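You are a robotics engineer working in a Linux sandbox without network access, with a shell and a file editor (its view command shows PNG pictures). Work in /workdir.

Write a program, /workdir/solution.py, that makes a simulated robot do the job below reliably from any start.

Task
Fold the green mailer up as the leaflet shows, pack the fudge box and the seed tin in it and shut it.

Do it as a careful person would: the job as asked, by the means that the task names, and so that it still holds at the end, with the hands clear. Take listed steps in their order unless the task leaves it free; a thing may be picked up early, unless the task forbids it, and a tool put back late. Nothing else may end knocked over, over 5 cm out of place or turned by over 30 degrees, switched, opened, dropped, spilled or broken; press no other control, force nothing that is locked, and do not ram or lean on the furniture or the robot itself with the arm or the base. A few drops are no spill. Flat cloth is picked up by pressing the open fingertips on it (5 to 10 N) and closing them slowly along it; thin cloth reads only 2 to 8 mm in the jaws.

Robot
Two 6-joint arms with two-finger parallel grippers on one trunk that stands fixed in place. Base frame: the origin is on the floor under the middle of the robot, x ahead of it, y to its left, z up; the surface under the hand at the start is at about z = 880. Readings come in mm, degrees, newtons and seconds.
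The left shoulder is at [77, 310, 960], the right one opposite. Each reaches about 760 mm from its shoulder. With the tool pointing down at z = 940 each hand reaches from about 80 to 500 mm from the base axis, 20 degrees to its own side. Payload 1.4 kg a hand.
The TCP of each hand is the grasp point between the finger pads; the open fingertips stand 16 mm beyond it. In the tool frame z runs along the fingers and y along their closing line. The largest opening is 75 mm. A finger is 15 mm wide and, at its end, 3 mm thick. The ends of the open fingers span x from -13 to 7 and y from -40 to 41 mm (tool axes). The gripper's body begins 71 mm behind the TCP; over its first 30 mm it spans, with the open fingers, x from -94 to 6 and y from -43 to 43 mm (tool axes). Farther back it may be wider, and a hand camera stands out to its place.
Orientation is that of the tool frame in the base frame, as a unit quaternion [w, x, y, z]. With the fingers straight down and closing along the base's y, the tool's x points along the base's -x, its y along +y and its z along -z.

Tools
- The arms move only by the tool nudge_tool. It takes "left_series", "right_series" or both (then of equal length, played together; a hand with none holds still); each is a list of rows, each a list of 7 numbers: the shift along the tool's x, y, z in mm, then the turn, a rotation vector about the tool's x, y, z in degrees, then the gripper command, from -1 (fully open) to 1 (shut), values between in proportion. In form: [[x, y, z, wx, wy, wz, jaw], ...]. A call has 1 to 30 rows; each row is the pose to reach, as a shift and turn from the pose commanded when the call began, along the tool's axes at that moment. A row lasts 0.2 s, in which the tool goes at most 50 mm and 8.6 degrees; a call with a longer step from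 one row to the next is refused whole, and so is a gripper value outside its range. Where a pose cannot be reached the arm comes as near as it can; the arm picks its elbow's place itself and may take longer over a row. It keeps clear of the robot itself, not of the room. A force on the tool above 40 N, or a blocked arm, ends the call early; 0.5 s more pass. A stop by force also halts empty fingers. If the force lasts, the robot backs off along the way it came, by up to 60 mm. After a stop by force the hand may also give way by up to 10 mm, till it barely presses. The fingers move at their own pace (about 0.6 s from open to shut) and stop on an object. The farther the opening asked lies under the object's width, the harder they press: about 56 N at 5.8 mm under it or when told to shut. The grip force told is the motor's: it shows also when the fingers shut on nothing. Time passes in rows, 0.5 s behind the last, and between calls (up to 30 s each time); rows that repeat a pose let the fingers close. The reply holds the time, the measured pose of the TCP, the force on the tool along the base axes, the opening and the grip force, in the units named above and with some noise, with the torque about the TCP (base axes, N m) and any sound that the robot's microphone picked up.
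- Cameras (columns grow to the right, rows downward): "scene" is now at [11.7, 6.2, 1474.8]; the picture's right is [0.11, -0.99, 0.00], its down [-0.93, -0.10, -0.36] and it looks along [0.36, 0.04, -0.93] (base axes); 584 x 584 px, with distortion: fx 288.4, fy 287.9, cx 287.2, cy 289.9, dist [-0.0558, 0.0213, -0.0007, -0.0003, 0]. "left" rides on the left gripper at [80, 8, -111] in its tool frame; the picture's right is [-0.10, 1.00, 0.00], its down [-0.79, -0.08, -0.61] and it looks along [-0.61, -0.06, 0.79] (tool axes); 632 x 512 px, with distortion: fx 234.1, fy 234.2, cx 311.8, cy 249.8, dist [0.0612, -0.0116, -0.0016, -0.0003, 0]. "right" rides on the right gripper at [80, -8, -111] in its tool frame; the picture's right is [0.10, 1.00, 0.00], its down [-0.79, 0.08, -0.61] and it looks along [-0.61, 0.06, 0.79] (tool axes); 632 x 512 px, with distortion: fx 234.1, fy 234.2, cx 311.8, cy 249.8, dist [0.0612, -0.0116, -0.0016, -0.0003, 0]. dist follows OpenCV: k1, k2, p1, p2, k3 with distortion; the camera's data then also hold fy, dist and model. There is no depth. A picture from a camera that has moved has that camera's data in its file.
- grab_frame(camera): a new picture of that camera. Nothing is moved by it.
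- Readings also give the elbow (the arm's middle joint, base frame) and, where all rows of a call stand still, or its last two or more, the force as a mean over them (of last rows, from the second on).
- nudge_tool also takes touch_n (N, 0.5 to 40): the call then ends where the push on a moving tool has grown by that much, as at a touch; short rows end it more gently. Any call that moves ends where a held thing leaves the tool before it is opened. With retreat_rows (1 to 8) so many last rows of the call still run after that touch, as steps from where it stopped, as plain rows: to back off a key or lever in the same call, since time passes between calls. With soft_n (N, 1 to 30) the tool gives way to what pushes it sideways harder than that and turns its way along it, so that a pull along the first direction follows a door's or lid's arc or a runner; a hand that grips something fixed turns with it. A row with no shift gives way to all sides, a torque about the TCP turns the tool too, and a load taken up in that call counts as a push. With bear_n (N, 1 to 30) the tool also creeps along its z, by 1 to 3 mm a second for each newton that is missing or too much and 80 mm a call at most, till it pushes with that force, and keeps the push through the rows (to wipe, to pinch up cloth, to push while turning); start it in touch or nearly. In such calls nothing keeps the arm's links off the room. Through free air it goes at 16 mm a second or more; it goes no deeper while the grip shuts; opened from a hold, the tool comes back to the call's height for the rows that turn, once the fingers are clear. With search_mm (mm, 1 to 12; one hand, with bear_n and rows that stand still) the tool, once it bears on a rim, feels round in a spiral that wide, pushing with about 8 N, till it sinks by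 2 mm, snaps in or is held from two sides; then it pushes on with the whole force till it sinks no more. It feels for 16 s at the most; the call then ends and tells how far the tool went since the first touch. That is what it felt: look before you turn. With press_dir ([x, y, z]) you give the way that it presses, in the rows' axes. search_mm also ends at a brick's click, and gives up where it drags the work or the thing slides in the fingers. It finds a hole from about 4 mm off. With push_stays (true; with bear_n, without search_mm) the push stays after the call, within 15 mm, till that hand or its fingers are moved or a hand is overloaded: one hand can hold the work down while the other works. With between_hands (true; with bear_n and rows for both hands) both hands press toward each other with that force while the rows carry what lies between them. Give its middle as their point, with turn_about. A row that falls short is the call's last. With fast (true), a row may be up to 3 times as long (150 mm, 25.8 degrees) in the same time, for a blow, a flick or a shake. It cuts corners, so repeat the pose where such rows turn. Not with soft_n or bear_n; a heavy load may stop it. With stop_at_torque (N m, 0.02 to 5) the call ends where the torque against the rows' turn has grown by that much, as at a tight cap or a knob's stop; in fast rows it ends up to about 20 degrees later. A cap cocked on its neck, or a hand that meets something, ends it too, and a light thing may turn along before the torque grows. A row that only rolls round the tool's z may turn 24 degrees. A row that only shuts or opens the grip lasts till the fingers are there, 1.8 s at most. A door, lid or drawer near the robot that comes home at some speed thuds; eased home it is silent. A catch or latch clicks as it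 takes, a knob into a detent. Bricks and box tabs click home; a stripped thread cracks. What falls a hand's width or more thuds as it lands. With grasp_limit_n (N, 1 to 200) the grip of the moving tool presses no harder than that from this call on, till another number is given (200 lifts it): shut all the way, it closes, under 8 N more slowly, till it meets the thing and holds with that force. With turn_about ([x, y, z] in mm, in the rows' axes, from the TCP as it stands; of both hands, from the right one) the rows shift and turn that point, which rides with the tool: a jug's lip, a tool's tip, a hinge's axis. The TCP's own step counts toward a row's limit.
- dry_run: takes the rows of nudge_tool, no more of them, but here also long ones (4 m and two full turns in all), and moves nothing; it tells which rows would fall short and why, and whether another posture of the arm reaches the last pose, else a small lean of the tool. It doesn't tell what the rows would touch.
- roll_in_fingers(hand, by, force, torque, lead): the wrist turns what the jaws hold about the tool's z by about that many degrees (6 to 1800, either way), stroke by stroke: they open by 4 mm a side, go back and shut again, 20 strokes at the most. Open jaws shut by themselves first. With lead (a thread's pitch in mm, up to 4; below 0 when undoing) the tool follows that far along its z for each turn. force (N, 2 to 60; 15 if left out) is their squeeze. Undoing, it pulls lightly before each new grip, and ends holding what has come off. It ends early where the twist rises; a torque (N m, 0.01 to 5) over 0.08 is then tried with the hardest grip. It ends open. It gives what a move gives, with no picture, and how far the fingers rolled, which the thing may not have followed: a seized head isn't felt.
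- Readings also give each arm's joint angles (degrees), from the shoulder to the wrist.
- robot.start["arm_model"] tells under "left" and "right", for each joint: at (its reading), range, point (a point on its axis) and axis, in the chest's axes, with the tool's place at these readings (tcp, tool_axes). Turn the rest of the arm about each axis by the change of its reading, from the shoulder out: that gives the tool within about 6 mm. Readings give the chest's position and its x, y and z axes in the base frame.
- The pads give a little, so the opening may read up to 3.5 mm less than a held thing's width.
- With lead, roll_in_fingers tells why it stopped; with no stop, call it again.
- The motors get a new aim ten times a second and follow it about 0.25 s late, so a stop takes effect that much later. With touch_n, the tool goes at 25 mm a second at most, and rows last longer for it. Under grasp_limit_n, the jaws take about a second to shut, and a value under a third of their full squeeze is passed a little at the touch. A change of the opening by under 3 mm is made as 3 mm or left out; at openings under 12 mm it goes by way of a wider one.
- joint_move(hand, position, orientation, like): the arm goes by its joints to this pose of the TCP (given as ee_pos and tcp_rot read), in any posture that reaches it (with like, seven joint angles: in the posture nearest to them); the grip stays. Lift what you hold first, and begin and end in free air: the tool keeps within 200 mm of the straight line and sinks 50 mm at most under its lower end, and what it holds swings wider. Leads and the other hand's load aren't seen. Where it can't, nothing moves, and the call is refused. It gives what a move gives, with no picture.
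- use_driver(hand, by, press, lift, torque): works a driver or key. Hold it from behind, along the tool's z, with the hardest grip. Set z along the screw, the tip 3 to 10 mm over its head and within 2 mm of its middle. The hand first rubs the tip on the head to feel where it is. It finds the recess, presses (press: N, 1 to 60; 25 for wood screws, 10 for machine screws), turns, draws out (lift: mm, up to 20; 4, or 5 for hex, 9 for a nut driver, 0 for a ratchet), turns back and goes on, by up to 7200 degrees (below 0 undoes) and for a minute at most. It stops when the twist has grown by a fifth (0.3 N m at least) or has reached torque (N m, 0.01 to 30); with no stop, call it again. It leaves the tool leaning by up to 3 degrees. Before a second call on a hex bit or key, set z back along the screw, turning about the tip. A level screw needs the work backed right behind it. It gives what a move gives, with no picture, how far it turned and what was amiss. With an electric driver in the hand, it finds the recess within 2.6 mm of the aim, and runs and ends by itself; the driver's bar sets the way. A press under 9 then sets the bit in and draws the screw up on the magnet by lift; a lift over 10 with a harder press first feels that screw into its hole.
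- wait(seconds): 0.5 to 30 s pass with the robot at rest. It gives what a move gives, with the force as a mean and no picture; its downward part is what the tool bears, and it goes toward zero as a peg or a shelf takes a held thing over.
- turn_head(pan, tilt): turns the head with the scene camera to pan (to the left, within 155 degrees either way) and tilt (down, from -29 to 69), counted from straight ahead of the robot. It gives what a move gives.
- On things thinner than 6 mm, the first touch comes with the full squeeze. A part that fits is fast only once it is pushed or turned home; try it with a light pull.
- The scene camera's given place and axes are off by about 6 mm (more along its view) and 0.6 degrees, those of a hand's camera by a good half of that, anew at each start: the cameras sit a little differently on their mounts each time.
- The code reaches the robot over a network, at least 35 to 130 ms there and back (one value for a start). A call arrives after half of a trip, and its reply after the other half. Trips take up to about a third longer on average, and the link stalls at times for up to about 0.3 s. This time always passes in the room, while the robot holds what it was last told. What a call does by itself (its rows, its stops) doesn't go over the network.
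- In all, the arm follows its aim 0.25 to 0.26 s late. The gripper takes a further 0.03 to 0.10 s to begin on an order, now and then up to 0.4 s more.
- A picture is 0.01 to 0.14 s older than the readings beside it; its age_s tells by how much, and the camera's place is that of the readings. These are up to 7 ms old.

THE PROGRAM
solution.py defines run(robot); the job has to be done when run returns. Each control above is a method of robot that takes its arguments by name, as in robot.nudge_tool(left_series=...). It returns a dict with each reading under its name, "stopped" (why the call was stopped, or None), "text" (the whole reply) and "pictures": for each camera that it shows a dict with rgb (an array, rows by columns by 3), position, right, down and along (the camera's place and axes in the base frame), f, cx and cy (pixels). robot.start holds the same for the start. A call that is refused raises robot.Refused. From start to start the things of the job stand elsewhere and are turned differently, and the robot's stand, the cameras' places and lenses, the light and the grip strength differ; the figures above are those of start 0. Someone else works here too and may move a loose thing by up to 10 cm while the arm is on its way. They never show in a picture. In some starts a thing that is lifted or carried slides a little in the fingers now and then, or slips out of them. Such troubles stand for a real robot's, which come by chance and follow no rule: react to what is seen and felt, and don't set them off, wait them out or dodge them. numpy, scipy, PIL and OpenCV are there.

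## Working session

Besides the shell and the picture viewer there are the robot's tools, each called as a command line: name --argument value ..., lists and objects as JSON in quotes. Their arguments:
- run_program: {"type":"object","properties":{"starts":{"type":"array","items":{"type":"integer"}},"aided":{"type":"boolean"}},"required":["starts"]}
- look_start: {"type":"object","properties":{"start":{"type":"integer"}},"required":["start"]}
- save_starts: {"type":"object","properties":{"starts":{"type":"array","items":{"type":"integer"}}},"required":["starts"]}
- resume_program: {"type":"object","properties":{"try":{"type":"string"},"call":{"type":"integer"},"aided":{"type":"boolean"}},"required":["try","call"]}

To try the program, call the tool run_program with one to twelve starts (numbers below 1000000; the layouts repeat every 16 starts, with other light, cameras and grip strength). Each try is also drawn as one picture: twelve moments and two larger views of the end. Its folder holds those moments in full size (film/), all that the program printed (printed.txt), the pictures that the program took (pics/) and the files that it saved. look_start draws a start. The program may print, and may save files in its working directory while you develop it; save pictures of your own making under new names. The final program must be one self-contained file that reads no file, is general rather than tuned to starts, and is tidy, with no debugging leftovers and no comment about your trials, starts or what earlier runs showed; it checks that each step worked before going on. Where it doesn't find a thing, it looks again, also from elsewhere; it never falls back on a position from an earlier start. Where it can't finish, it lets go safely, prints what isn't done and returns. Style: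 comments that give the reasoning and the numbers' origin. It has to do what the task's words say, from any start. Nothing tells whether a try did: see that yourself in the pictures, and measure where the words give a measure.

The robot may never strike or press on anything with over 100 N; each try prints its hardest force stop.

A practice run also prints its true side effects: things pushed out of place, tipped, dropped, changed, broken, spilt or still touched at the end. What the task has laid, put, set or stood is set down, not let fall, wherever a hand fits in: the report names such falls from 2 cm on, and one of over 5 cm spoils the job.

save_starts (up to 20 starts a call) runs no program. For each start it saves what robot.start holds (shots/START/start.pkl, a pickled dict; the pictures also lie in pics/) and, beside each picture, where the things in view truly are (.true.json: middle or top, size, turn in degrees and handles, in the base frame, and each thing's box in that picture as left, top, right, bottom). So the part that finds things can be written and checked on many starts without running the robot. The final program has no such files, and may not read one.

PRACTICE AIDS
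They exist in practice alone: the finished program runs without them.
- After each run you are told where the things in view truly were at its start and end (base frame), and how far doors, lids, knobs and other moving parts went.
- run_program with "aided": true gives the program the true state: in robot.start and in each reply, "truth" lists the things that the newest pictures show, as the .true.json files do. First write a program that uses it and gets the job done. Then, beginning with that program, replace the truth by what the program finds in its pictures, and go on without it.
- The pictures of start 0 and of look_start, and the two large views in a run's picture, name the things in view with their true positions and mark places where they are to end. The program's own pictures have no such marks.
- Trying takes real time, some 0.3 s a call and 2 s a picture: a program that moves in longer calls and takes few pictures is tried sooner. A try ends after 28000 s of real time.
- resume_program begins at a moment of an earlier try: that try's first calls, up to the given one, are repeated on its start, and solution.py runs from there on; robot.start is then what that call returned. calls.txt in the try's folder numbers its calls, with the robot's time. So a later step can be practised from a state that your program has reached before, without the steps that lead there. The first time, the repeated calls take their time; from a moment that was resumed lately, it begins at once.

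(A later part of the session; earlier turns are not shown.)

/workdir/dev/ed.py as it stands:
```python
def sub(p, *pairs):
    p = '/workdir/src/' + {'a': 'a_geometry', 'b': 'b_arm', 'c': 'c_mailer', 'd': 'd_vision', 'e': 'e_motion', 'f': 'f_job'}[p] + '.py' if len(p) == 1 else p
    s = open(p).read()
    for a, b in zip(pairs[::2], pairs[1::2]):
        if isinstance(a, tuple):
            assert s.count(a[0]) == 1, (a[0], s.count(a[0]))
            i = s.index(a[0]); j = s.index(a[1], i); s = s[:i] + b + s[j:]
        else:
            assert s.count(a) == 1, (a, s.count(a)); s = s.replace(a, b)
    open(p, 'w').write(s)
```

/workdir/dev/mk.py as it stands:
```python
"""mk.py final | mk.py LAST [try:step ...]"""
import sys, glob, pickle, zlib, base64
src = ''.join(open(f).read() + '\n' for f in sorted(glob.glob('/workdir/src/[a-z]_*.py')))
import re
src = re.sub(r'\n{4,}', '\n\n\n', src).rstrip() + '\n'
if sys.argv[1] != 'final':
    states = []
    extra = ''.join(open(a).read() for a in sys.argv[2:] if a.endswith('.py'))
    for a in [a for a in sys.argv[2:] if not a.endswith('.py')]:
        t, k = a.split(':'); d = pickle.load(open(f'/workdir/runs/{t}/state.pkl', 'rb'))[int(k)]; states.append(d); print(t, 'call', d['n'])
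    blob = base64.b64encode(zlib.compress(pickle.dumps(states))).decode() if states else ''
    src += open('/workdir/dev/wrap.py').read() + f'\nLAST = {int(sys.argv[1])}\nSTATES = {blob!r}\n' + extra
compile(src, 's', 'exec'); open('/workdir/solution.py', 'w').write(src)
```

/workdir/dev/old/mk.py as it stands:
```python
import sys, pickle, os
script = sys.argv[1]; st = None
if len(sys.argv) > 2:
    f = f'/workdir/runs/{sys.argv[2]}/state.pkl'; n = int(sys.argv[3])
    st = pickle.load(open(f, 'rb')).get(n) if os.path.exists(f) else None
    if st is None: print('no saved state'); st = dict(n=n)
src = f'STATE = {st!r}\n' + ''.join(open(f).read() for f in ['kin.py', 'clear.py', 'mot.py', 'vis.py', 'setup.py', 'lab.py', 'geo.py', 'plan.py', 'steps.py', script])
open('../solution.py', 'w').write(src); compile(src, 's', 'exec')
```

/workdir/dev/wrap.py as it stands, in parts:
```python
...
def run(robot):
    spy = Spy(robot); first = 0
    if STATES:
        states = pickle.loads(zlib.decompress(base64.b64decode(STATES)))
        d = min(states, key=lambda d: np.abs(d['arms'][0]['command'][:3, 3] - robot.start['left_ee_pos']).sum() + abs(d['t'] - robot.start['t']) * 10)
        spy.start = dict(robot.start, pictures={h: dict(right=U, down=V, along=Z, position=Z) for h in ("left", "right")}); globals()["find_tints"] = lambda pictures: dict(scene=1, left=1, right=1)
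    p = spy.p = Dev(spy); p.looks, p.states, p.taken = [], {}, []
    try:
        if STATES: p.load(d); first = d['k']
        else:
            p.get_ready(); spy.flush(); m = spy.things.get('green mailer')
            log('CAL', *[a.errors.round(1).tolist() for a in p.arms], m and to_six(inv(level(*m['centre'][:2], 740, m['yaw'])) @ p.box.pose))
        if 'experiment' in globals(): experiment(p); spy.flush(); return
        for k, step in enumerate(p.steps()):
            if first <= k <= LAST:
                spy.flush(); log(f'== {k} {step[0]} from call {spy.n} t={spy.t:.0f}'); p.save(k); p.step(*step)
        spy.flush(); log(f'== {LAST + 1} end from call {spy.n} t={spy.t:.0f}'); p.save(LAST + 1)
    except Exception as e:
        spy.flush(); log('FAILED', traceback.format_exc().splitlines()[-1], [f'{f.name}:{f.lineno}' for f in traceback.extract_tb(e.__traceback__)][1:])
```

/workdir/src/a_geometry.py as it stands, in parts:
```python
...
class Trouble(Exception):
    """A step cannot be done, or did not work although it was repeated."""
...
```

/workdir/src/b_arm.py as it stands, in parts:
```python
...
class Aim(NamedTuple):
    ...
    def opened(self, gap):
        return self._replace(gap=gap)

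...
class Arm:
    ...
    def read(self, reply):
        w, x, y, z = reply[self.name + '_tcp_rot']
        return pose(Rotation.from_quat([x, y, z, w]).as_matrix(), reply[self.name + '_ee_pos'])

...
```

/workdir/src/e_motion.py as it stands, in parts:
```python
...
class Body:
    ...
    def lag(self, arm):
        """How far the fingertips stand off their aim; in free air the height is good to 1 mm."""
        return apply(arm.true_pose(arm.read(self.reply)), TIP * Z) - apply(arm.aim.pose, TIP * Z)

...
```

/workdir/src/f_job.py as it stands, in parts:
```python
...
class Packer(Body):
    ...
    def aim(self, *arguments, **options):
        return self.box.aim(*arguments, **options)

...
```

```bash
cd /workdir/dev; export OMP_NUM_THREADS=1 OPENBLAS_NUM_THREADS=1; cat > e_.py <<'E'
from ed import sub
sub('f', '''        taken = arm.aim.opened(0)
''', '''        if self.lag(arm)[2] > 9:
            raise Trouble(f'a finger has come down on the {name}')
        taken = arm.aim.opened(0)
''')
E
python3 e_.py; python3 - <<'E'
s=open('wrap.py').read()
s=s.replace('globals()["find_tints"] = lambda pictures: dict(scene=1, left=1, right=1)','globals()["find_tints"] = lambda pictures: dict(scene=1, left=1, right=1)')
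open('wrap.py','w').write(s)
E
python3 mk.py 10
```

```text
(no output)
```

run_program --starts '[117,121,120,122,123,124,127,128,130,131,132,257]' --aided true

```text
start 117: the program ran to its end; ended at 575 s after 406 calls; force stops 0; side effects: none; picture: runs/090_start117/film.png
truly, at the start (base frame, mm): green mailer middle [310.0, 138.0, 741.0], turned -79.0 degrees; fudge box middle [300.0, -295.0, 759.0], turned 153.0 degrees; green mailer inside top [314.0, 138.0, 743.0], turned -79.0 degrees; seed tin middle [350.0, -209.0, 758.0], turned 146.0 degrees; gift board middle [325.0, -252.0, 744.0], turned 150.0 degrees; green mailer right inner wall middle [352.0, -70.0, 741.0], turned to 0.0 degrees (shut 90.0, open 0.0); green mailer right wall top middle [345.0, -36.0, 741.0], turned to 0.0 degrees (shut 90.0, open 0.0); green mailer front wall middle [213.0, 118.0, 741.0], turned to 0.0 degrees (shut 90.0, open 0.0); green mailer right outer wall middle [338.0, -1.0, 741.0], turned to 0.0 degrees (shut 90.0, open 0.0); green mailer right front ear middle [241.0, -14.0, 741.0], turned to -0.0 degrees (shut 90.0, open 0.0); green mailer right back ear middle [433.0, 25.0, 741.0], turned to 0.0 degrees (shut 90.0, open 0.0); green mailer left front ear middle [187.0, 250.0, 741.0], turned to -0.0 degrees (shut 90.0, open 0.0); green mailer back wall middle [407.0, 157.0, 741.0], turned to -0.0 degrees (shut 90.0, open 0.0); green mailer left outer wall middle [282.0, 276.0, 741.0], turned to 0.0 degrees (shut 90.0, open 0.0); green mailer left wall top middle [275.0, 311.0, 741.0], turned to 0.0 degrees (shut 90.0, open 0.0); green mailer left back ear middle [379.0, 289.0, 741.0], turned to 0.0 degrees (shut 90.0, open 0.0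)
truly, at the end (base frame, mm): green mailer middle [379.0, 52.0, 741.0], turned -94.0 degrees; fudge box middle [381.0, 86.0, 753.0], turned 177.0 degrees; green mailer inside top [383.0, 51.0, 743.0], turned -94.0 degrees; seed tin middle [386.0, 12.0, 752.0], turned 177.0 degrees; green mailer right lid wing middle [392.0, -41.0, 859.0], turned to 103.5 degrees (shut 90.0, open 0.0); green mailer left lid wing middle [429.0, 170.0, 869.0], turned to -4.1 degrees (shut 90.0, open 0.0); green mailer left wall top middle [386.0, 157.0, 807.0], turned to 82.5 degrees (shut 90.0, open 0.0); green mailer right wall top middle [373.0, -53.0, 807.0], turned to 81.9 degrees (shut 90.0, open 0.0); green mailer left front ear middle [349.0, 159.0, 773.0], turned to 89.6 degrees (shut 90.0, open 0.0); green mailer left outer wall middle [386.0, 160.0, 774.0], turned to 89.6 degrees (shut 90.0, open 0.0); green mailer right back ear middle [408.0, -56.0, 772.0], turned to 89.6 degrees (shut 90.0, open 0.0); green mailer right outer wall middle [372.0, -57.0, 774.0], turned to 89.6 degrees (shut 90.0, open 0.0); green mailer left inner wall middle [386.0, 153.0, 775.0], turned to 96.8 degrees (shut 90.0, open 0.0); green mailer right inner wall middle [373.0, -50.0, 775.0], turned to 97.4 degrees (shut 90.0, open 0.0); green mailer tuck flap middle [368.0, 52.0, 930.0], turned to 62.3 degrees (shut 90.0, open 0.0); green mailer lid middle [421.0, 49.0, 867.0], turned to 20.7 degrees (shut 90.0, open 0.0)
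truly, parts that move: green mailer right inner wall turns from 90 (shut) to 0 (open) degrees: 0 at the start, 0 to 107.4 on the way, 97.4 at the end; green mailer right wall top turns from 90 (shut) to 0 (open) degrees: 0 at the start, -0.6 to 99.3 on the way, 81.9 at the end; green mailer front wall turns from 90 (shut) to 0 (open) degrees: 0 at the start, 0 to 154.6 on the way, 89.5 at the end; green mailer right outer wall turns from 90 (shut) to 0 (open) degrees: 0 at the start, -0.1 to 91 on the way, 89.6 at the end; green mailer right front ear turns from 90 (shut) to 0 (open) degrees: -0 at the start, -56.8 to 157.4 on the way, 89.6 at the end; green mailer right back ear turns from 90 (shut) to 0 (open) degrees: 0 at the start, -1.4 to 161.9 on the way, 89.6 at the end; green mailer left front ear turns from 90 (shut) to 0 (open) degrees: -0 at the start, -56.8 to 172 on the way, 89.6 at the end; green mailer back wall turns from 90 (shut) to 0 (open) degrees: -0 at the start, -0 to 91.2 on the way, 90.9 at the end
pack the seed tin: the seed tin is not in the hand
fold wings and flap in: the left hand cannot reach
fold wings and flap in: the left hand cannot reach
fold wings and flap in: the left hand cannot reach
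fold wings and flap in: the left hand cannot reach
fold wings and flap in: the left hand cannot reach
fold wings and flap in: the left hand cannot reach

start 121: the program ran to its end; ended at 6 s after 5 calls; force stops 0; side effects: none; picture: runs/090_start121/film.png
truly, at the start (base frame, mm): green mailer middle [213.0, 495.0, 741.0], turned -12.0 degrees; fudge box middle [468.0, 237.0, 759.0], turned -25.0 degrees; green mailer inside top [214.0, 499.0, 743.0], turned -12.0 degrees; seed tin middle [421.0, 148.0, 758.0], turned -32.0 degrees; green mailer right front ear middle [323.0, 371.0, 741.0], turned to -0.0 degrees (shut 90.0, open 0.0); green mailer front wall middle [192.0, 399.0, 741.0], turned to 0.0 degrees (shut 90.0, open 0.0); gift board middle [444.0, 193.0, 744.0], turned -28.0 degrees; green mailer right outer wall middle [350.0, 465.0, 741.0], turned to 0.0 degrees (shut 90.0, open 0.0); green mailer right wall top middle [385.0, 457.0, 741.0], turned to 0.0 degrees (shut 90.0, open 0.0); green mailer right inner wall middle [420.0, 450.0, 741.0], turned to 0.0 degrees (shut 90.0, open 0.0); green mailer left outer wall middle [75.0, 525.0, 741.0], turned to 0.0 degrees (shut 90.0, open 0.0); green mailer right back ear middle [365.0, 562.0, 741.0], turned to 0.0 degrees (shut 90.0, open 0.0); green mailer back wall middle [234.0, 592.0, 741.0], turned to -0.0 degrees (shut 90.0, open 0.0); green mailer left wall top middle [40.0, 533.0, 741.0], turned to 0.0 degrees (shut 90.0, open 0.0); green mailer left inner wall middle [6.0, 541.0, 741.0], turned to 0.0 degrees (shut 90.0, open 0.0); green mailer left back ear middle [102.0, 620.0, 741.0], turned to 0.0 degrees (shut 90.0, open 0.0)
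truly, at the end (base frame, mm): green mailer middle [213.0, 495.0, 741.0], turned -12.0 degrees; fudge box middle [468.0, 237.0, 759.0], turned -25.0 degrees; green mailer inside top [214.0, 499.0, 743.0], turned -12.0 degrees; seed tin middle [421.0, 148.0, 758.0], turned -32.0 degrees; green mailer right outer wall middle [350.0, 465.0, 741.0], turned to 0.0 degrees (shut 90.0, open 0.0); green mailer right wall top middle [385.0, 457.0, 741.0], turned to 0.0 degrees (shut 90.0, open 0.0); green mailer right back ear middle [365.0, 562.0, 741.0], turned to 0.0 degrees (shut 90.0, open 0.0); green mailer right front ear middle [323.0, 371.0, 741.0], turned to -0.0 degrees (shut 90.0, open 0.0); green mailer right inner wall middle [420.0, 450.0, 741.0], turned to 0.0 degrees (shut 90.0, open 0.0); green mailer back wall middle [234.0, 592.0, 741.0], turned to -0.0 degrees (shut 90.0, open 0.0); green mailer front wall middle [192.0, 399.0, 741.0], turned to 0.0 degrees (shut 90.0, open 0.0); green mailer right lid wing middle [374.0, 662.0, 741.0], turned to 0.0 degrees (shut 90.0, open 0.0); green mailer lid middle [255.0, 687.0, 741.0], turned to 0.0 degrees (shut 90.0, open 0.0); green mailer left outer wall middle [75.0, 525.0, 741.0], turned to 0.0 degrees (shut 90.0, open 0.0); green mailer left back ear middle [102.0, 620.0, 741.0], turned to 0.0 degrees (shut 90.0, open 0.0); green mailer left wall top middle [40.0, 533.0, 741.0], turned to 0.0 degrees (shut 90.0, open 0.0)
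truly, parts that move: green mailer right front ear turns from 90 (shut) to 0 (open) degrees: -0 at the start, -0 to -0 on the way, -0 at the end; green mailer front wall turns from 90 (shut) to 0 (open) degrees: 0 at the start, 0 to 0 on the way, 0 at the end; green mailer right outer wall turns from 90 (shut) to 0 (open) degrees: 0 at the start, 0 to 0 on the way, 0 at the end; green mailer right wall top turns from 90 (shut) to 0 (open) degrees: 0 at the start, 0 to 0 on the way, 0 at the end; green mailer right inner wall turns from 90 (shut) to 0 (open) degrees: 0 at the start, 0 to 0 on the way, 0 at the end; green mailer left outer wall turns from 90 (shut) to 0 (open) degrees: 0 at the start, 0 to 0 on the way, 0 at the end; green mailer right back ear turns from 90 (shut) to 0 (open) degrees: 0 at the start, 0 to 0 on the way, 0 at the end; green mailer back wall turns from 90 (shut) to 0 (open) degrees: -0 at the start, -0 to -0 on the way, -0 at the end

start 120: the program ran to its end; ended at 552 s after 372 calls; force stops 0; side effects: none; picture: runs/090_start120/film.png
truly, at the start (base frame, mm): green mailer middle [329.0, 183.0, 741.0], turned -98.0 degrees; fudge box middle [489.0, -235.0, 759.0], turned -169.0 degrees; green mailer inside top [333.0, 183.0, 743.0], turned -98.0 degrees; seed tin middle [476.0, -136.0, 758.0], turned -176.0 degrees; green mailer back wall middle [427.0, 170.0, 741.0], turned to -0.0 degrees (shut 90.0, open 0.0); coffee bean beaker middle [340.0, -650.0, 920.0], turned 90.0 degrees; green mailer front wall middle [231.0, 196.0, 741.0], turned to 0.0 degrees (shut 90.0, open 0.0); green mailer left outer wall middle [347.0, 323.0, 741.0], turned to 0.0 degrees (shut 90.0, open 0.0); green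 mailer left back ear middle [443.0, 304.0, 741.0], turned to 0.0 degrees (shut 90.0, open 0.0); green mailer left wall top middle [352.0, 359.0, 741.0], turned to 0.0 degrees (shut 90.0, open 0.0); green mailer left front ear middle [250.0, 330.0, 741.0], turned to -0.0 degrees (shut 90.0, open 0.0); sponge middle [485.0, -555.0, 896.0]; green mailer right outer wall middle [310.0, 43.0, 741.0], turned to 0.0 degrees (shut 90.0, open 0.0); green mailer right back ear middle [408.0, 37.0, 741.0], turned to 0.0 degrees (shut 90.0, open 0.0); green mailer lid middle [523.0, 157.0, 741.0], turned to 0.0 degrees (shut 90.0, open 0.0); green mailer right front ear middle [214.0, 62.0, 741.0], turned to -0.0 degrees (shut 90.0, open 0.0)
truly, at the end (base frame, mm): green mailer middle [378.0, 52.0, 741.0], turned -96.0 degrees; green mailer left wall top middle [388.0, 157.0, 807.0], turned to 80.9 degrees (shut 90.0, open 0.0); green mailer right wall top middle [368.0, -53.0, 807.0], turned to 80.8 degrees (shut 90.0, open 0.0); green mailer left outer wall middle [388.0, 160.0, 774.0], turned to 89.6 degrees (shut 90.0, open 0.0); green mailer left inner wall middle [388.0, 153.0, 776.0], turned to 98.3 degrees (shut 90.0, open 0.0); green mailer right outer wall middle [367.0, -56.0, 774.0], turned to 89.6 degrees (shut 90.0, open 0.0); green mailer right inner wall middle [368.0, -49.0, 776.0], turned to 98.4 degrees (shut 90.0, open 0.0); green mailer right lid wing middle [369.0, -39.0, 780.0], turned to 103.2 degrees (shut 90.0, open 0.0); gift board middle [484.0, -185.0, 744.0], turned -174.0 degrees; green mailer lid middle [378.0, 52.0, 804.0], turned to 90.9 degrees (shut 90.0, open 0.0); green mailer front wall middle [311.0, 59.0, 774.0], turned to 89.2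 degrees (shut 90.0, open 0.0); green mailer tuck flap middle [314.0, 58.0, 773.0], turned to 88.7 degrees (shut 90.0, open 0.0); green mailer back wall middle [443.0, 46.0, 774.0], turned to 91.2 degrees (shut 90.0, open 0.0); sponge middle [485.0, -555.0, 896.0]; green mailer leaflet middle [769.0, 79.0, 873.0], turned -86.0 degrees
truly, parts that move: green mailer back wall turns from 90 (shut) to 0 (open) degrees: -0 at the start, -0 to 91.2 on the way, 91.2 at the end; green mailer front wall turns from 90 (shut) to 0 (open) degrees: 0 at the start, 0 to 153.4 on the way, 89.2 at the end; green mailer left outer wall turns from 90 (shut) to 0 (open) degrees: 0 at the start, 0 to 90.4 on the way, 89.6 at the end; green mailer left back ear turns from 90 (shut) to 0 (open) degrees: 0 at the start, -1.2 to 161.4 on the way, 89.6 at the end; green mailer left wall top turns from 90 (shut) to 0 (open) degrees: 0 at the start, -0.1 to 98.8 on the way, 80.9 at the end; green mailer left front ear turns from 90 (shut) to 0 (open) degrees: -0 at the start, -45 to 172 on the way, 89.6 at the end; green mailer right outer wall turns from 90 (shut) to 0 (open) degrees: 0 at the start, -0.1 to 90.4 on the way, 89.6 at the end; green mailer right back ear turns from 90 (shut) to 0 (open) degrees: 0 at the start, -2.9 to 161.1 on the way, 89.6 at the end

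start 122: the program ran to its end; ended at 528 s after 345 calls; force stops 0; side effects: none; picture: runs/090_start122/film.png
truly, at the start (base frame, mm): green mailer middle [365.0, 118.0, 741.0], turned -105.0 degrees; fudge box middle [465.0, -172.0, 759.0], turned -11.0 degrees; green mailer inside top [369.0, 117.0, 743.0], turned -105.0 degrees; seed tin middle [441.0, -269.0, 758.0], turned -18.0 degrees; green mailer front wall middle [270.0, 143.0, 741.0], turned to 0.0 degrees (shut 90.0, open 0.0); green mailer right front ear middle [237.0, 13.0, 741.0], turned to -0.0 degrees (shut 90.0, open 0.0); green mailer right outer wall middle [330.0, -18.0, 741.0], turned to 0.0 degrees (shut 90.0, open 0.0); coffee bean beaker middle [440.0, -600.0, 920.0], turned 90.0 degrees; green mailer back wall middle [461.0, 93.0, 741.0], turned to -0.0 degrees (shut 90.0, open 0.0); green mailer right wall top middle [320.0, -53.0, 741.0], turned to 0.0 degrees (shut 90.0, open 0.0); green mailer left front ear middle [305.0, 274.0, 741.0], turned to -0.0 degrees (shut 90.0, open 0.0); green mailer left outer wall middle [401.0, 255.0, 741.0], turned to 0.0 degrees (shut 90.0, open 0.0); green mailer right back ear middle [426.0, -37.0, 741.0], turned to 0.0 degrees (shut 90.0, open 0.0); green mailer right inner wall middle [311.0, -87.0, 741.0], turned to 0.0 degrees (shut 90.0, open 0.0); green mailer left wall top middle [410.0, 289.0, 741.0], turned to 0.0 degrees (shut 90.0, open 0.0); green mailer left back ear middle [494.0, 224.0, 741.0], turned to 0.0 degrees (shut 90.0, open 0.0)
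truly, at the end (base frame, mm): green mailer middle [378.0, 51.0, 741.0], turned -95.0 degrees; green mailer left wall top middle [387.0, 156.0, 807.0], turned to 80.5 degrees (shut 90.0, open 0.0); green mailer right wall top middle [368.0, -53.0, 807.0], turned to 80.8 degrees (shut 90.0, open 0.0); green mailer left outer wall middle [388.0, 159.0, 774.0], turned to 89.7 degrees (shut 90.0, open 0.0); green mailer right outer wall middle [368.0, -57.0, 774.0], turned to 89.6 degrees (shut 90.0, open 0.0); green mailer left inner wall middle [387.0, 152.0, 776.0], turned to 98.7 degrees (shut 90.0, open 0.0); green mailer right inner wall middle [368.0, -50.0, 776.0], turned to 98.5 degrees (shut 90.0, open 0.0); green mailer right lid wing middle [369.0, -40.0, 780.0], turned to 103.2 degrees (shut 90.0, open 0.0); gift board middle [461.0, -225.0, 744.0], turned -18.0 degrees; green mailer lid middle [378.0, 51.0, 804.0], turned to 90.9 degrees (shut 90.0, open 0.0); green mailer front wall middle [311.0, 57.0, 774.0], turned to 89.2 degrees (shut 90.0, open 0.0); green mailer tuck flap middle [314.0, 57.0, 773.0], turned to 88.8 degrees (shut 90.0, open 0.0); green mailer back wall middle [443.0, 45.0, 774.0], turned to 91.2 degrees (shut 90.0, open 0.0); sponge middle [585.0, -505.0, 896.0]
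truly, parts that move: green mailer front wall turns from 90 (shut) to 0 (open) degrees: 0 at the start, 0 to 150.2 on the way, 89.2 at the end; green mailer right front ear turns from 90 (shut) to 0 (open) degrees: -0 at the start, -41 to 156.2 on the way, 89.6 at the end; green mailer right outer wall turns from 90 (shut) to 0 (open) degrees: 0 at the start, -0.1 to 90.5 on the way, 89.6 at the end; green mailer back wall turns from 90 (shut) to 0 (open) degrees: -0 at the start, -0 to 91.2 on the way, 91.2 at the end; green mailer right wall top turns from 90 (shut) to 0 (open) degrees: 0 at the start, -0.6 to 98.9 on the way, 80.8 at the end; green mailer left front ear turns from 90 (shut) to 0 (open) degrees: -0 at the start, -41 to 172 on the way, 89.6 at the end; green mailer left outer wall turns from 90 (shut) to 0 (open) degrees: 0 at the start, 0 to 90.4 on the way, 89.7 at the end; green mailer right back ear turns from 90 (shut) to 0 (open) degrees: 0 at the start, -1.4 to 159.5 on the way, 89.6 at the end

start 123: the program ran to its end; ended at 582 s after 384 calls; force stops 0; side effects: none; picture: runs/090_start123/film.png
truly, at the start (base frame, mm): green mailer middle [336.0, 166.0, 741.0], turned -106.0 degrees; fudge box middle [569.0, -320.0, 759.0], turned -125.0 degrees; green mailer inside top [340.0, 165.0, 743.0], turned -106.0 degrees; seed tin middle [490.0, -259.0, 758.0], turned -132.0 degrees; green mailer right outer wall middle [298.0, 30.0, 741.0], turned to 0.0 degrees (shut 90.0, open 0.0); green mailer right wall top middle [288.0, -4.0, 741.0], turned to 0.0 degrees (shut 90.0, open 0.0); green mailer front wall middle [241.0, 193.0, 741.0], turned to 0.0 degrees (shut 90.0, open 0.0); green mailer back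 wall middle [432.0, 139.0, 741.0], turned to -0.0 degrees (shut 90.0, open 0.0); green mailer right front ear middle [205.0, 63.0, 741.0], turned to -0.0 degrees (shut 90.0, open 0.0); green mailer right back ear middle [393.0, 9.0, 741.0], turned to 0.0 degrees (shut 90.0, open 0.0); green mailer right inner wall middle [278.0, -38.0, 741.0], turned to 0.0 degrees (shut 90.0, open 0.0); coffee bean beaker middle [390.0, -700.0, 920.0], turned 90.0 degrees; green mailer left outer wall middle [375.0, 302.0, 741.0], turned to 0.0 degrees (shut 90.0, open 0.0); green mailer lid middle [525.0, 112.0, 741.0], turned to 0.0 degrees (shut 90.0, open 0.0); green mailer right lid wing middle [493.0, -5.0, 741.0], turned to 0.0 degrees (shut 90.0, open 0.0); green mailer left front ear middle [279.0, 322.0, 741.0], turned to -0.0 degrees (shut 90.0, open 0.0)
truly, at the end (base frame, mm): green mailer middle [373.0, 54.0, 741.0], turned -95.0 degrees; green mailer left wall top middle [382.0, 159.0, 807.0], turned to 80.0 degrees (shut 90.0, open 0.0); green mailer right wall top middle [364.0, -51.0, 807.0], turned to 81.8 degrees (shut 90.0, open 0.0); green mailer left outer wall middle [382.0, 162.0, 774.0], turned to 89.7 degrees (shut 90.0, open 0.0); green mailer left inner wall middle [382.0, 155.0, 776.0], turned to 99.2 degrees (shut 90.0, open 0.0); green mailer right outer wall middle [364.0, -54.0, 774.0], turned to 89.6 degrees (shut 90.0, open 0.0); green mailer right inner wall middle [364.0, -47.0, 775.0], turned to 97.5 degrees (shut 90.0, open 0.0); green mailer right lid wing middle [365.0, -37.0, 780.0], turned to 103.2 degrees (shut 90.0, open 0.0); green mailer lid middle [373.0, 54.0, 804.0], turned to 90.9 degrees (shut 90.0, open 0.0); green mailer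 front wall middle [306.0, 60.0, 774.0], turned to 89.2 degrees (shut 90.0, open 0.0); green mailer tuck flap middle [309.0, 60.0, 773.0], turned to 88.8 degrees (shut 90.0, open 0.0); gift board middle [530.0, -289.0, 744.0], turned -128.0 degrees; green mailer back wall middle [438.0, 49.0, 774.0], turned to 91.2 degrees (shut 90.0, open 0.0)
truly, parts that move: green mailer right outer wall turns from 90 (shut) to 0 (open) degrees: 0 at the start, -0.1 to 90.7 on the way, 89.6 at the end; green mailer right wall top turns from 90 (shut) to 0 (open) degrees: 0 at the start, -0.6 to 99.3 on the way, 81.8 at the end; green mailer front wall turns from 90 (shut) to 0 (open) degrees: 0 at the start, 0 to 151.3 on the way, 89.2 at the end; green mailer back wall turns from 90 (shut) to 0 (open) degrees: -0 at the start, -0 to 91.2 on the way, 91.2 at the end; green mailer right front ear turns from 90 (shut) to 0 (open) degrees: -0 at the start, -45.6 to 155.3 on the way, 89.6 at the end; green mailer right back ear turns from 90 (shut) to 0 (open) degrees: 0 at the start, -1.3 to 159.4 on the way, 89.6 at the end; green mailer right inner wall turns from 90 (shut) to 0 (open) degrees: 0 at the start, 0 to 108.7 on the way, 97.5 at the end; green mailer left outer wall turns from 90 (shut) to 0 (open) degrees: 0 at the start, 0 to 90.4 on the way, 89.7 at the end
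lock the left side: the tabs do not click

start 124: the program ran to its end; ended at 550 s after 343 calls; force stops 0; side effects: none; picture: runs/090_start124/film.png
truly, at the start (base frame, mm): green mailer middle [440.0, 82.0, 741.0], turned -68.0 degrees; fudge box middle [514.0, -257.0, 759.0], turned -104.0 degrees; green mailer inside top [444.0, 84.0, 743.0], turned -68.0 degrees; seed tin middle [419.0, -227.0, 758.0], turned -111.0 degrees; coffee bean beaker middle [390.0, -650.0, 920.0], turned 90.0 degrees; sponge middle [535.0, -555.0, 896.0]; green mailer left front ear middle [299.0, 171.0, 741.0], turned to -0.0 degrees (shut 90.0, open 0.0); green mailer front wall middle [348.0, 46.0, 741.0], turned to 0.0 degrees (shut 90.0, open 0.0); green mailer left outer wall middle [387.0, 213.0, 741.0], turned to 0.0 degrees (shut 90.0, open 0.0); green mailer left wall top middle [374.0, 246.0, 741.0], turned to 0.0 degrees (shut 90.0, open 0.0); green mailer left inner wall middle [361.0, 279.0, 741.0], turned to 0.0 degrees (shut 90.0, open 0.0); green mailer left back ear middle [480.0, 244.0, 741.0], turned to 0.0 degrees (shut 90.0, open 0.0); green mailer right front ear middle [399.0, -79.0, 741.0], turned to -0.0 degrees (shut 90.0, open 0.0); green mailer back wall middle [532.0, 119.0, 741.0], turned to -0.0 degrees (shut 90.0, open 0.0); green mailer right outer wall middle [492.0, -48.0, 741.0], turned to 0.0 degrees (shut 90.0, open 0.0); green mailer right wall top middle [506.0, -82.0, 741.0], turned to 0.0 degrees (shut 90.0, open 0.0)
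truly, at the end (base frame, mm): green mailer middle [376.0, 48.0, 741.0], turned -96.0 degrees; green mailer left wall top middle [387.0, 153.0, 807.0], turned to 80.5 degrees (shut 90.0, open 0.0); green mailer right wall top middle [365.0, -56.0, 807.0], turned to 82.0 degrees (shut 90.0, open 0.0); green mailer left outer wall middle [387.0, 156.0, 774.0], turned to 89.7 degrees (shut 90.0, open 0.0); green mailer left inner wall middle [386.0, 149.0, 776.0], turned to 98.8 degrees (shut 90.0, open 0.0); green mailer right outer wall middle [364.0, -60.0, 774.0], turned to 89.6 degrees (shut 90.0, open 0.0); green mailer right inner wall middle [365.0, -53.0, 775.0], turned to 97.3 degrees (shut 90.0, open 0.0); green mailer right lid wing middle [366.0, -43.0, 780.0], turned to 103.2 degrees (shut 90.0, open 0.0); gift board middle [467.0, -242.0, 744.0], turned -107.0 degrees; green mailer lid middle [376.0, 48.0, 804.0], turned to 90.9 degrees (shut 90.0, open 0.0); green mailer front wall middle [309.0, 55.0, 774.0], turned to 89.2 degrees (shut 90.0, open 0.0); green mailer tuck flap middle [312.0, 55.0, 773.0], turned to 88.8 degrees (shut 90.0, open 0.0); green mailer back wall middle [441.0, 41.0, 774.0], turned to 91.2 degrees (shut 90.0, open 0.0); sponge middle [535.0, -555.0, 896.0]
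truly, parts that move: green mailer left front ear turns from 90 (shut) to 0 (open) degrees: -0 at the start, -39.6 to 171.4 on the way, 89.6 at the end; green mailer front wall turns from 90 (shut) to 0 (open) degrees: 0 at the start, 0 to 150.2 on the way, 89.2 at the end; green mailer left outer wall turns from 90 (shut) to 0 (open) degrees: 0 at the start, 0 to 90.4 on the way, 89.7 at the end; green mailer left wall top turns from 90 (shut) to 0 (open) degrees: 0 at the start, 0 to 98.8 on the way, 80.5 at the end; green mailer left inner wall turns from 90 (shut) to 0 (open) degrees: 0 at the start, 0 to 110 on the way, 98.8 at the end; green mailer left back ear turns from 90 (shut) to 0 (open) degrees: 0 at the start, -1.1 to 158 on the way, 89.6 at the end; green mailer right front ear turns from 90 (shut) to 0 (open) degrees: -0 at the start, -39.6 to 156.9 on the way, 89.6 at the end; green mailer back wall turns from 90 (shut) to 0 (open) degrees: -0 at the start, -0 to 91.2 on the way, 91.2 at the end

start 127: the program ran to its end; ended at 528 s after 343 calls; force stops 0; side effects: none; picture: runs/090_start127/film.png
truly, at the start (base frame, mm): green mailer middle [346.0, 95.0, 741.0], turned -83.0 degrees; fudge box middle [601.0, -256.0, 759.0], turned -129.0 degrees; green mailer inside top [350.0, 96.0, 743.0], turned -83.0 degrees; seed tin middle [527.0, -189.0, 758.0], turned -136.0 degrees; coffee bean beaker middle [440.0, -600.0, 920.0], turned 90.0 degrees; green mailer front wall middle [248.0, 83.0, 741.0], turned to 0.0 degrees (shut 90.0, open 0.0); green mailer back wall middle [444.0, 107.0, 741.0], turned to -0.0 degrees (shut 90.0, open 0.0); green mailer left outer wall middle [329.0, 235.0, 741.0], turned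 to 0.0 degrees (shut 90.0, open 0.0); green mailer right outer wall middle [363.0, -45.0, 741.0], turned to 0.0 degrees (shut 90.0, open 0.0); green mailer left front ear middle [232.0, 217.0, 741.0], turned to -0.0 degrees (shut 90.0, open 0.0); green mailer right front ear middle [265.0, -51.0, 741.0], turned to -0.0 degrees (shut 90.0, open 0.0); green mailer left wall top middle [324.0, 271.0, 741.0], turned to 0.0 degrees (shut 90.0, open 0.0); green mailer left back ear middle [426.0, 241.0, 741.0], turned to 0.0 degrees (shut 90.0, open 0.0); green mailer right wall top middle [367.0, -80.0, 741.0], turned to 0.0 degrees (shut 90.0, open 0.0); green mailer right back ear middle [459.0, -27.0, 741.0], turned to 0.0 degrees (shut 90.0, open 0.0); sponge middle [585.0, -505.0, 896.0]
truly, at the end (base frame, mm): green mailer middle [375.0, 52.0, 741.0], turned -96.0 degrees; green mailer left wall top middle [386.0, 157.0, 807.0], turned to 81.3 degrees (shut 90.0, open 0.0); green mailer right wall top middle [363.0, -52.0, 807.0], turned to 81.6 degrees (shut 90.0, open 0.0); green mailer left outer wall middle [387.0, 160.0, 774.0], turned to 89.6 degrees (shut 90.0, open 0.0); green mailer left inner wall middle [386.0, 153.0, 775.0], turned to 97.9 degrees (shut 90.0, open 0.0); green mailer right outer wall middle [363.0, -56.0, 774.0], turned to 89.6 degrees (shut 90.0, open 0.0); green mailer right inner wall middle [363.0, -49.0, 775.0], turned to 97.7 degrees (shut 90.0, open 0.0); green mailer right lid wing middle [364.0, -39.0, 780.0], turned to 103.2 degrees (shut 90.0, open 0.0); green mailer lid middle [375.0, 52.0, 804.0], turned to 90.9 degrees (shut 90.0, open 0.0); green mailer front wall middle [308.0, 60.0, 774.0], turned to 89.2 degrees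 (shut 90.0, open 0.0); gift board middle [564.0, -223.0, 744.0], turned -132.0 degrees; green mailer tuck flap middle [311.0, 59.0, 773.0], turned to 88.8 degrees (shut 90.0, open 0.0); green mailer back wall middle [440.0, 45.0, 774.0], turned to 91.2 degrees (shut 90.0, open 0.0); sponge middle [585.0, -505.0, 896.0]
truly, parts that move: green mailer front wall turns from 90 (shut) to 0 (open) degrees: 0 at the start, 0 to 151.8 on the way, 89.2 at the end; green mailer back wall turns from 90 (shut) to 0 (open) degrees: -0 at the start, -0 to 91.2 on the way, 91.2 at the end; green mailer left outer wall turns from 90 (shut) to 0 (open) degrees: 0 at the start, 0 to 90.4 on the way, 89.6 at the end; green mailer right outer wall turns from 90 (shut) to 0 (open) degrees: 0 at the start, -0.1 to 90.5 on the way, 89.6 at the end; green mailer left front ear turns from 90 (shut) to 0 (open) degrees: -0 at the start, -47.2 to 172 on the way, 89.6 at the end; green mailer right front ear turns from 90 (shut) to 0 (open) degrees: -0 at the start, -47.2 to 156.8 on the way, 89.6 at the end; green mailer left wall top turns from 90 (shut) to 0 (open) degrees: 0 at the start, 0 to 98.7 on the way, 81.3 at the end; green mailer left back ear turns from 90 (shut) to 0 (open) degrees: 0 at the start, -1.3 to 158.7 on the way, 89.6 at the end

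start 128: the program ran to its end; ended at 523 s after 344 calls; force stops 0; side effects: none; picture: runs/090_start128/film.png
truly, at the start (base frame, mm): green mailer middle [352.0, 92.0, 741.0], turned -76.0 degrees; fudge box middle [465.0, -228.0, 759.0], turned 94.0 degrees; green mailer inside top [356.0, 93.0, 743.0], turned -76.0 degrees; seed tin middle [565.0, -226.0, 758.0], turned 87.0 degrees; coffee bean beaker middle [390.0, -600.0, 920.0], turned 90.0 degrees; green mailer front wall middle [257.0, 67.0, 741.0], turned to 0.0 degrees (shut 90.0, open 0.0); green mailer back wall middle [448.0, 117.0, 741.0], turned to -0.0 degrees (shut 90.0, open 0.0); green mailer right outer wall middle [388.0, -44.0, 741.0], turned to 0.0 degrees (shut 90.0, open 0.0); green mailer right front ear middle [291.0, -63.0, 741.0], turned to -0.0 degrees (shut 90.0, open 0.0); green mailer left outer wall middle [317.0, 229.0, 741.0], turned to 0.0 degrees (shut 90.0, open 0.0); green mailer left front ear middle [224.0, 198.0, 741.0], turned to -0.0 degrees (shut 90.0, open 0.0); green mailer right wall top middle [397.0, -79.0, 741.0], turned to 0.0 degrees (shut 90.0, open 0.0); green mailer right back ear middle [481.0, -14.0, 741.0], turned to 0.0 degrees (shut 90.0, open 0.0); green mailer left wall top middle [308.0, 263.0, 741.0], turned to 0.0 degrees (shut 90.0, open 0.0); green mailer left back ear middle [413.0, 247.0, 741.0], turned to 0.0 degrees (shut 90.0, open 0.0); green mailer right inner wall middle [405.0, -113.0, 741.0], turned to 0.0 degrees (shut 90.0, open 0.0)
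truly, at the end (base frame, mm): green mailer middle [374.0, 53.0, 741.0], turned -95.0 degrees; green mailer left wall top middle [383.0, 158.0, 807.0], turned to 81.0 degrees (shut 90.0, open 0.0); green mailer right wall top middle [364.0, -52.0, 807.0], turned to 81.6 degrees (shut 90.0, open 0.0); green mailer left outer wall middle [384.0, 161.0, 774.0], turned to 89.6 degrees (shut 90.0, open 0.0); green mailer left inner wall middle [383.0, 154.0, 776.0], turned to 98.2 degrees (shut 90.0, open 0.0); green mailer right outer wall middle [364.0, -55.0, 774.0], turned to 89.6 degrees (shut 90.0, open 0.0); green mailer right inner wall middle [364.0, -48.0, 775.0], turned to 97.7 degrees (shut 90.0, open 0.0); green mailer right lid wing middle [365.0, -38.0, 780.0], turned to 103.2 degrees (shut 90.0, open 0.0); gift board middle [515.0, -227.0, 744.0], turned 91.0 degrees; green mailer lid middle [374.0, 53.0, 804.0], turned to 90.9 degrees (shut 90.0, open 0.0); green mailer front wall middle [307.0, 59.0, 774.0], turned to 89.2 degrees (shut 90.0, open 0.0); green mailer tuck flap middle [310.0, 59.0, 773.0], turned to 88.7 degrees (shut 90.0, open 0.0); green mailer back wall middle [439.0, 47.0, 774.0], turned to 91.2 degrees (shut 90.0, open 0.0); sponge middle [535.0, -505.0, 896.0]; coffee bean beaker middle [390.0, -600.0, 920.0], turned 90.0 degrees
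truly, parts that move: green mailer front wall turns from 90 (shut) to 0 (open) degrees: 0 at the start, 0 to 154.2 on the way, 89.2 at the end; green mailer back wall turns from 90 (shut) to 0 (open) degrees: -0 at the start, -0 to 91.2 on the way, 91.2 at the end; green mailer right outer wall turns from 90 (shut) to 0 (open) degrees: 0 at the start, 0 to 90.6 on the way, 89.6 at the end; green mailer right front ear turns from 90 (shut) to 0 (open) degrees: -0 at the start, -55.7 to 156.4 on the way, 89.6 at the end; green mailer left outer wall turns from 90 (shut) to 0 (open) degrees: 0 at the start, 0 to 90.4 on the way, 89.6 at the end; green mailer left front ear turns from 90 (shut) to 0 (open) degrees: -0 at the start, -55.7 to 171.7 on the way, 89.6 at the end; green mailer right wall top turns from 90 (shut) to 0 (open) degrees: 0 at the start, -0.6 to 98.2 on the way, 81.6 at the end; green mailer right back ear turns from 90 (shut) to 0 (open) degrees: 0 at the start, -1.4 to 157.7 on the way, 89.6 at the end

start 130: the program ran to its end; ended at 538 s after 354 calls; force stops 0; side effects: none; picture: runs/090_start130/film.png
truly, at the start (base frame, mm): green mailer middle [428.0, 110.0, 741.0], turned -31.0 degrees; fudge box middle [400.0, -291.0, 759.0], turned 65.0 degrees; green mailer inside top [430.0, 114.0, 743.0], turned -31.0 degrees; seed tin middle [488.0, -338.0, 758.0], turned 58.0 degrees; green mailer left front ear middle [262.0, 97.0, 741.0], turned to -0.0 degrees (shut 90.0, open 0.0); green mailer front wall middle [376.0, 26.0, 741.0], turned to 0.0 degrees (shut 90.0, open 0.0); green mailer left outer wall middle [307.0, 184.0, 741.0], turned to 0.0 degrees (shut 90.0, open 0.0); green mailer left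 wall top middle [277.0, 203.0, 741.0], turned to 0.0 degrees (shut 90.0, open 0.0); green mailer left inner wall middle [247.0, 221.0, 741.0], turned to 0.0 degrees (shut 90.0, open 0.0); coffee bean beaker middle [390.0, -700.0, 920.0], turned 90.0 degrees; green mailer left back ear middle [364.0, 264.0, 741.0], turned to 0.0 degrees (shut 90.0, open 0.0); green mailer back wall middle [479.0, 195.0, 741.0], turned to -0.0 degrees (shut 90.0, open 0.0); green mailer right front ear middle [492.0, -43.0, 741.0], turned to -0.0 degrees (shut 90.0, open 0.0); green mailer right outer wall middle [548.0, 37.0, 741.0], turned to 0.0 degrees (shut 90.0, open 0.0); sponge middle [535.0, -605.0, 896.0]; green mailer right wall top middle [578.0, 18.0, 741.0], turned to 0.0 degrees (shut 90.0, open 0.0)
truly, at the end (base frame, mm): green mailer middle [375.0, 50.0, 741.0], turned -96.0 degrees; green mailer left wall top middle [386.0, 155.0, 807.0], turned to 80.7 degrees (shut 90.0, open 0.0); green mailer right wall top middle [365.0, -55.0, 807.0], turned to 81.3 degrees (shut 90.0, open 0.0); green mailer left outer wall middle [387.0, 158.0, 774.0], turned to 89.6 degrees (shut 90.0, open 0.0); green mailer left inner wall middle [386.0, 151.0, 776.0], turned to 98.6 degrees (shut 90.0, open 0.0); green mailer right outer wall middle [364.0, -58.0, 774.0], turned to 89.6 degrees (shut 90.0, open 0.0); green mailer right inner wall middle [365.0, -51.0, 776.0], turned to 98.0 degrees (shut 90.0, open 0.0); green mailer right lid wing middle [366.0, -41.0, 780.0], turned to 103.2 degrees (shut 90.0, open 0.0); green mailer lid middle [376.0, 50.0, 804.0], turned to 90.9 degrees (shut 90.0, open 0.0); gift board middle [444.0, -314.0, 744.0], turned 62.0 degrees; green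 mailer front wall middle [309.0, 57.0, 774.0], turned to 89.2 degrees (shut 90.0, open 0.0); green mailer tuck flap middle [312.0, 57.0, 773.0], turned to 88.8 degrees (shut 90.0, open 0.0); green mailer back wall middle [441.0, 43.0, 774.0], turned to 91.2 degrees (shut 90.0, open 0.0)
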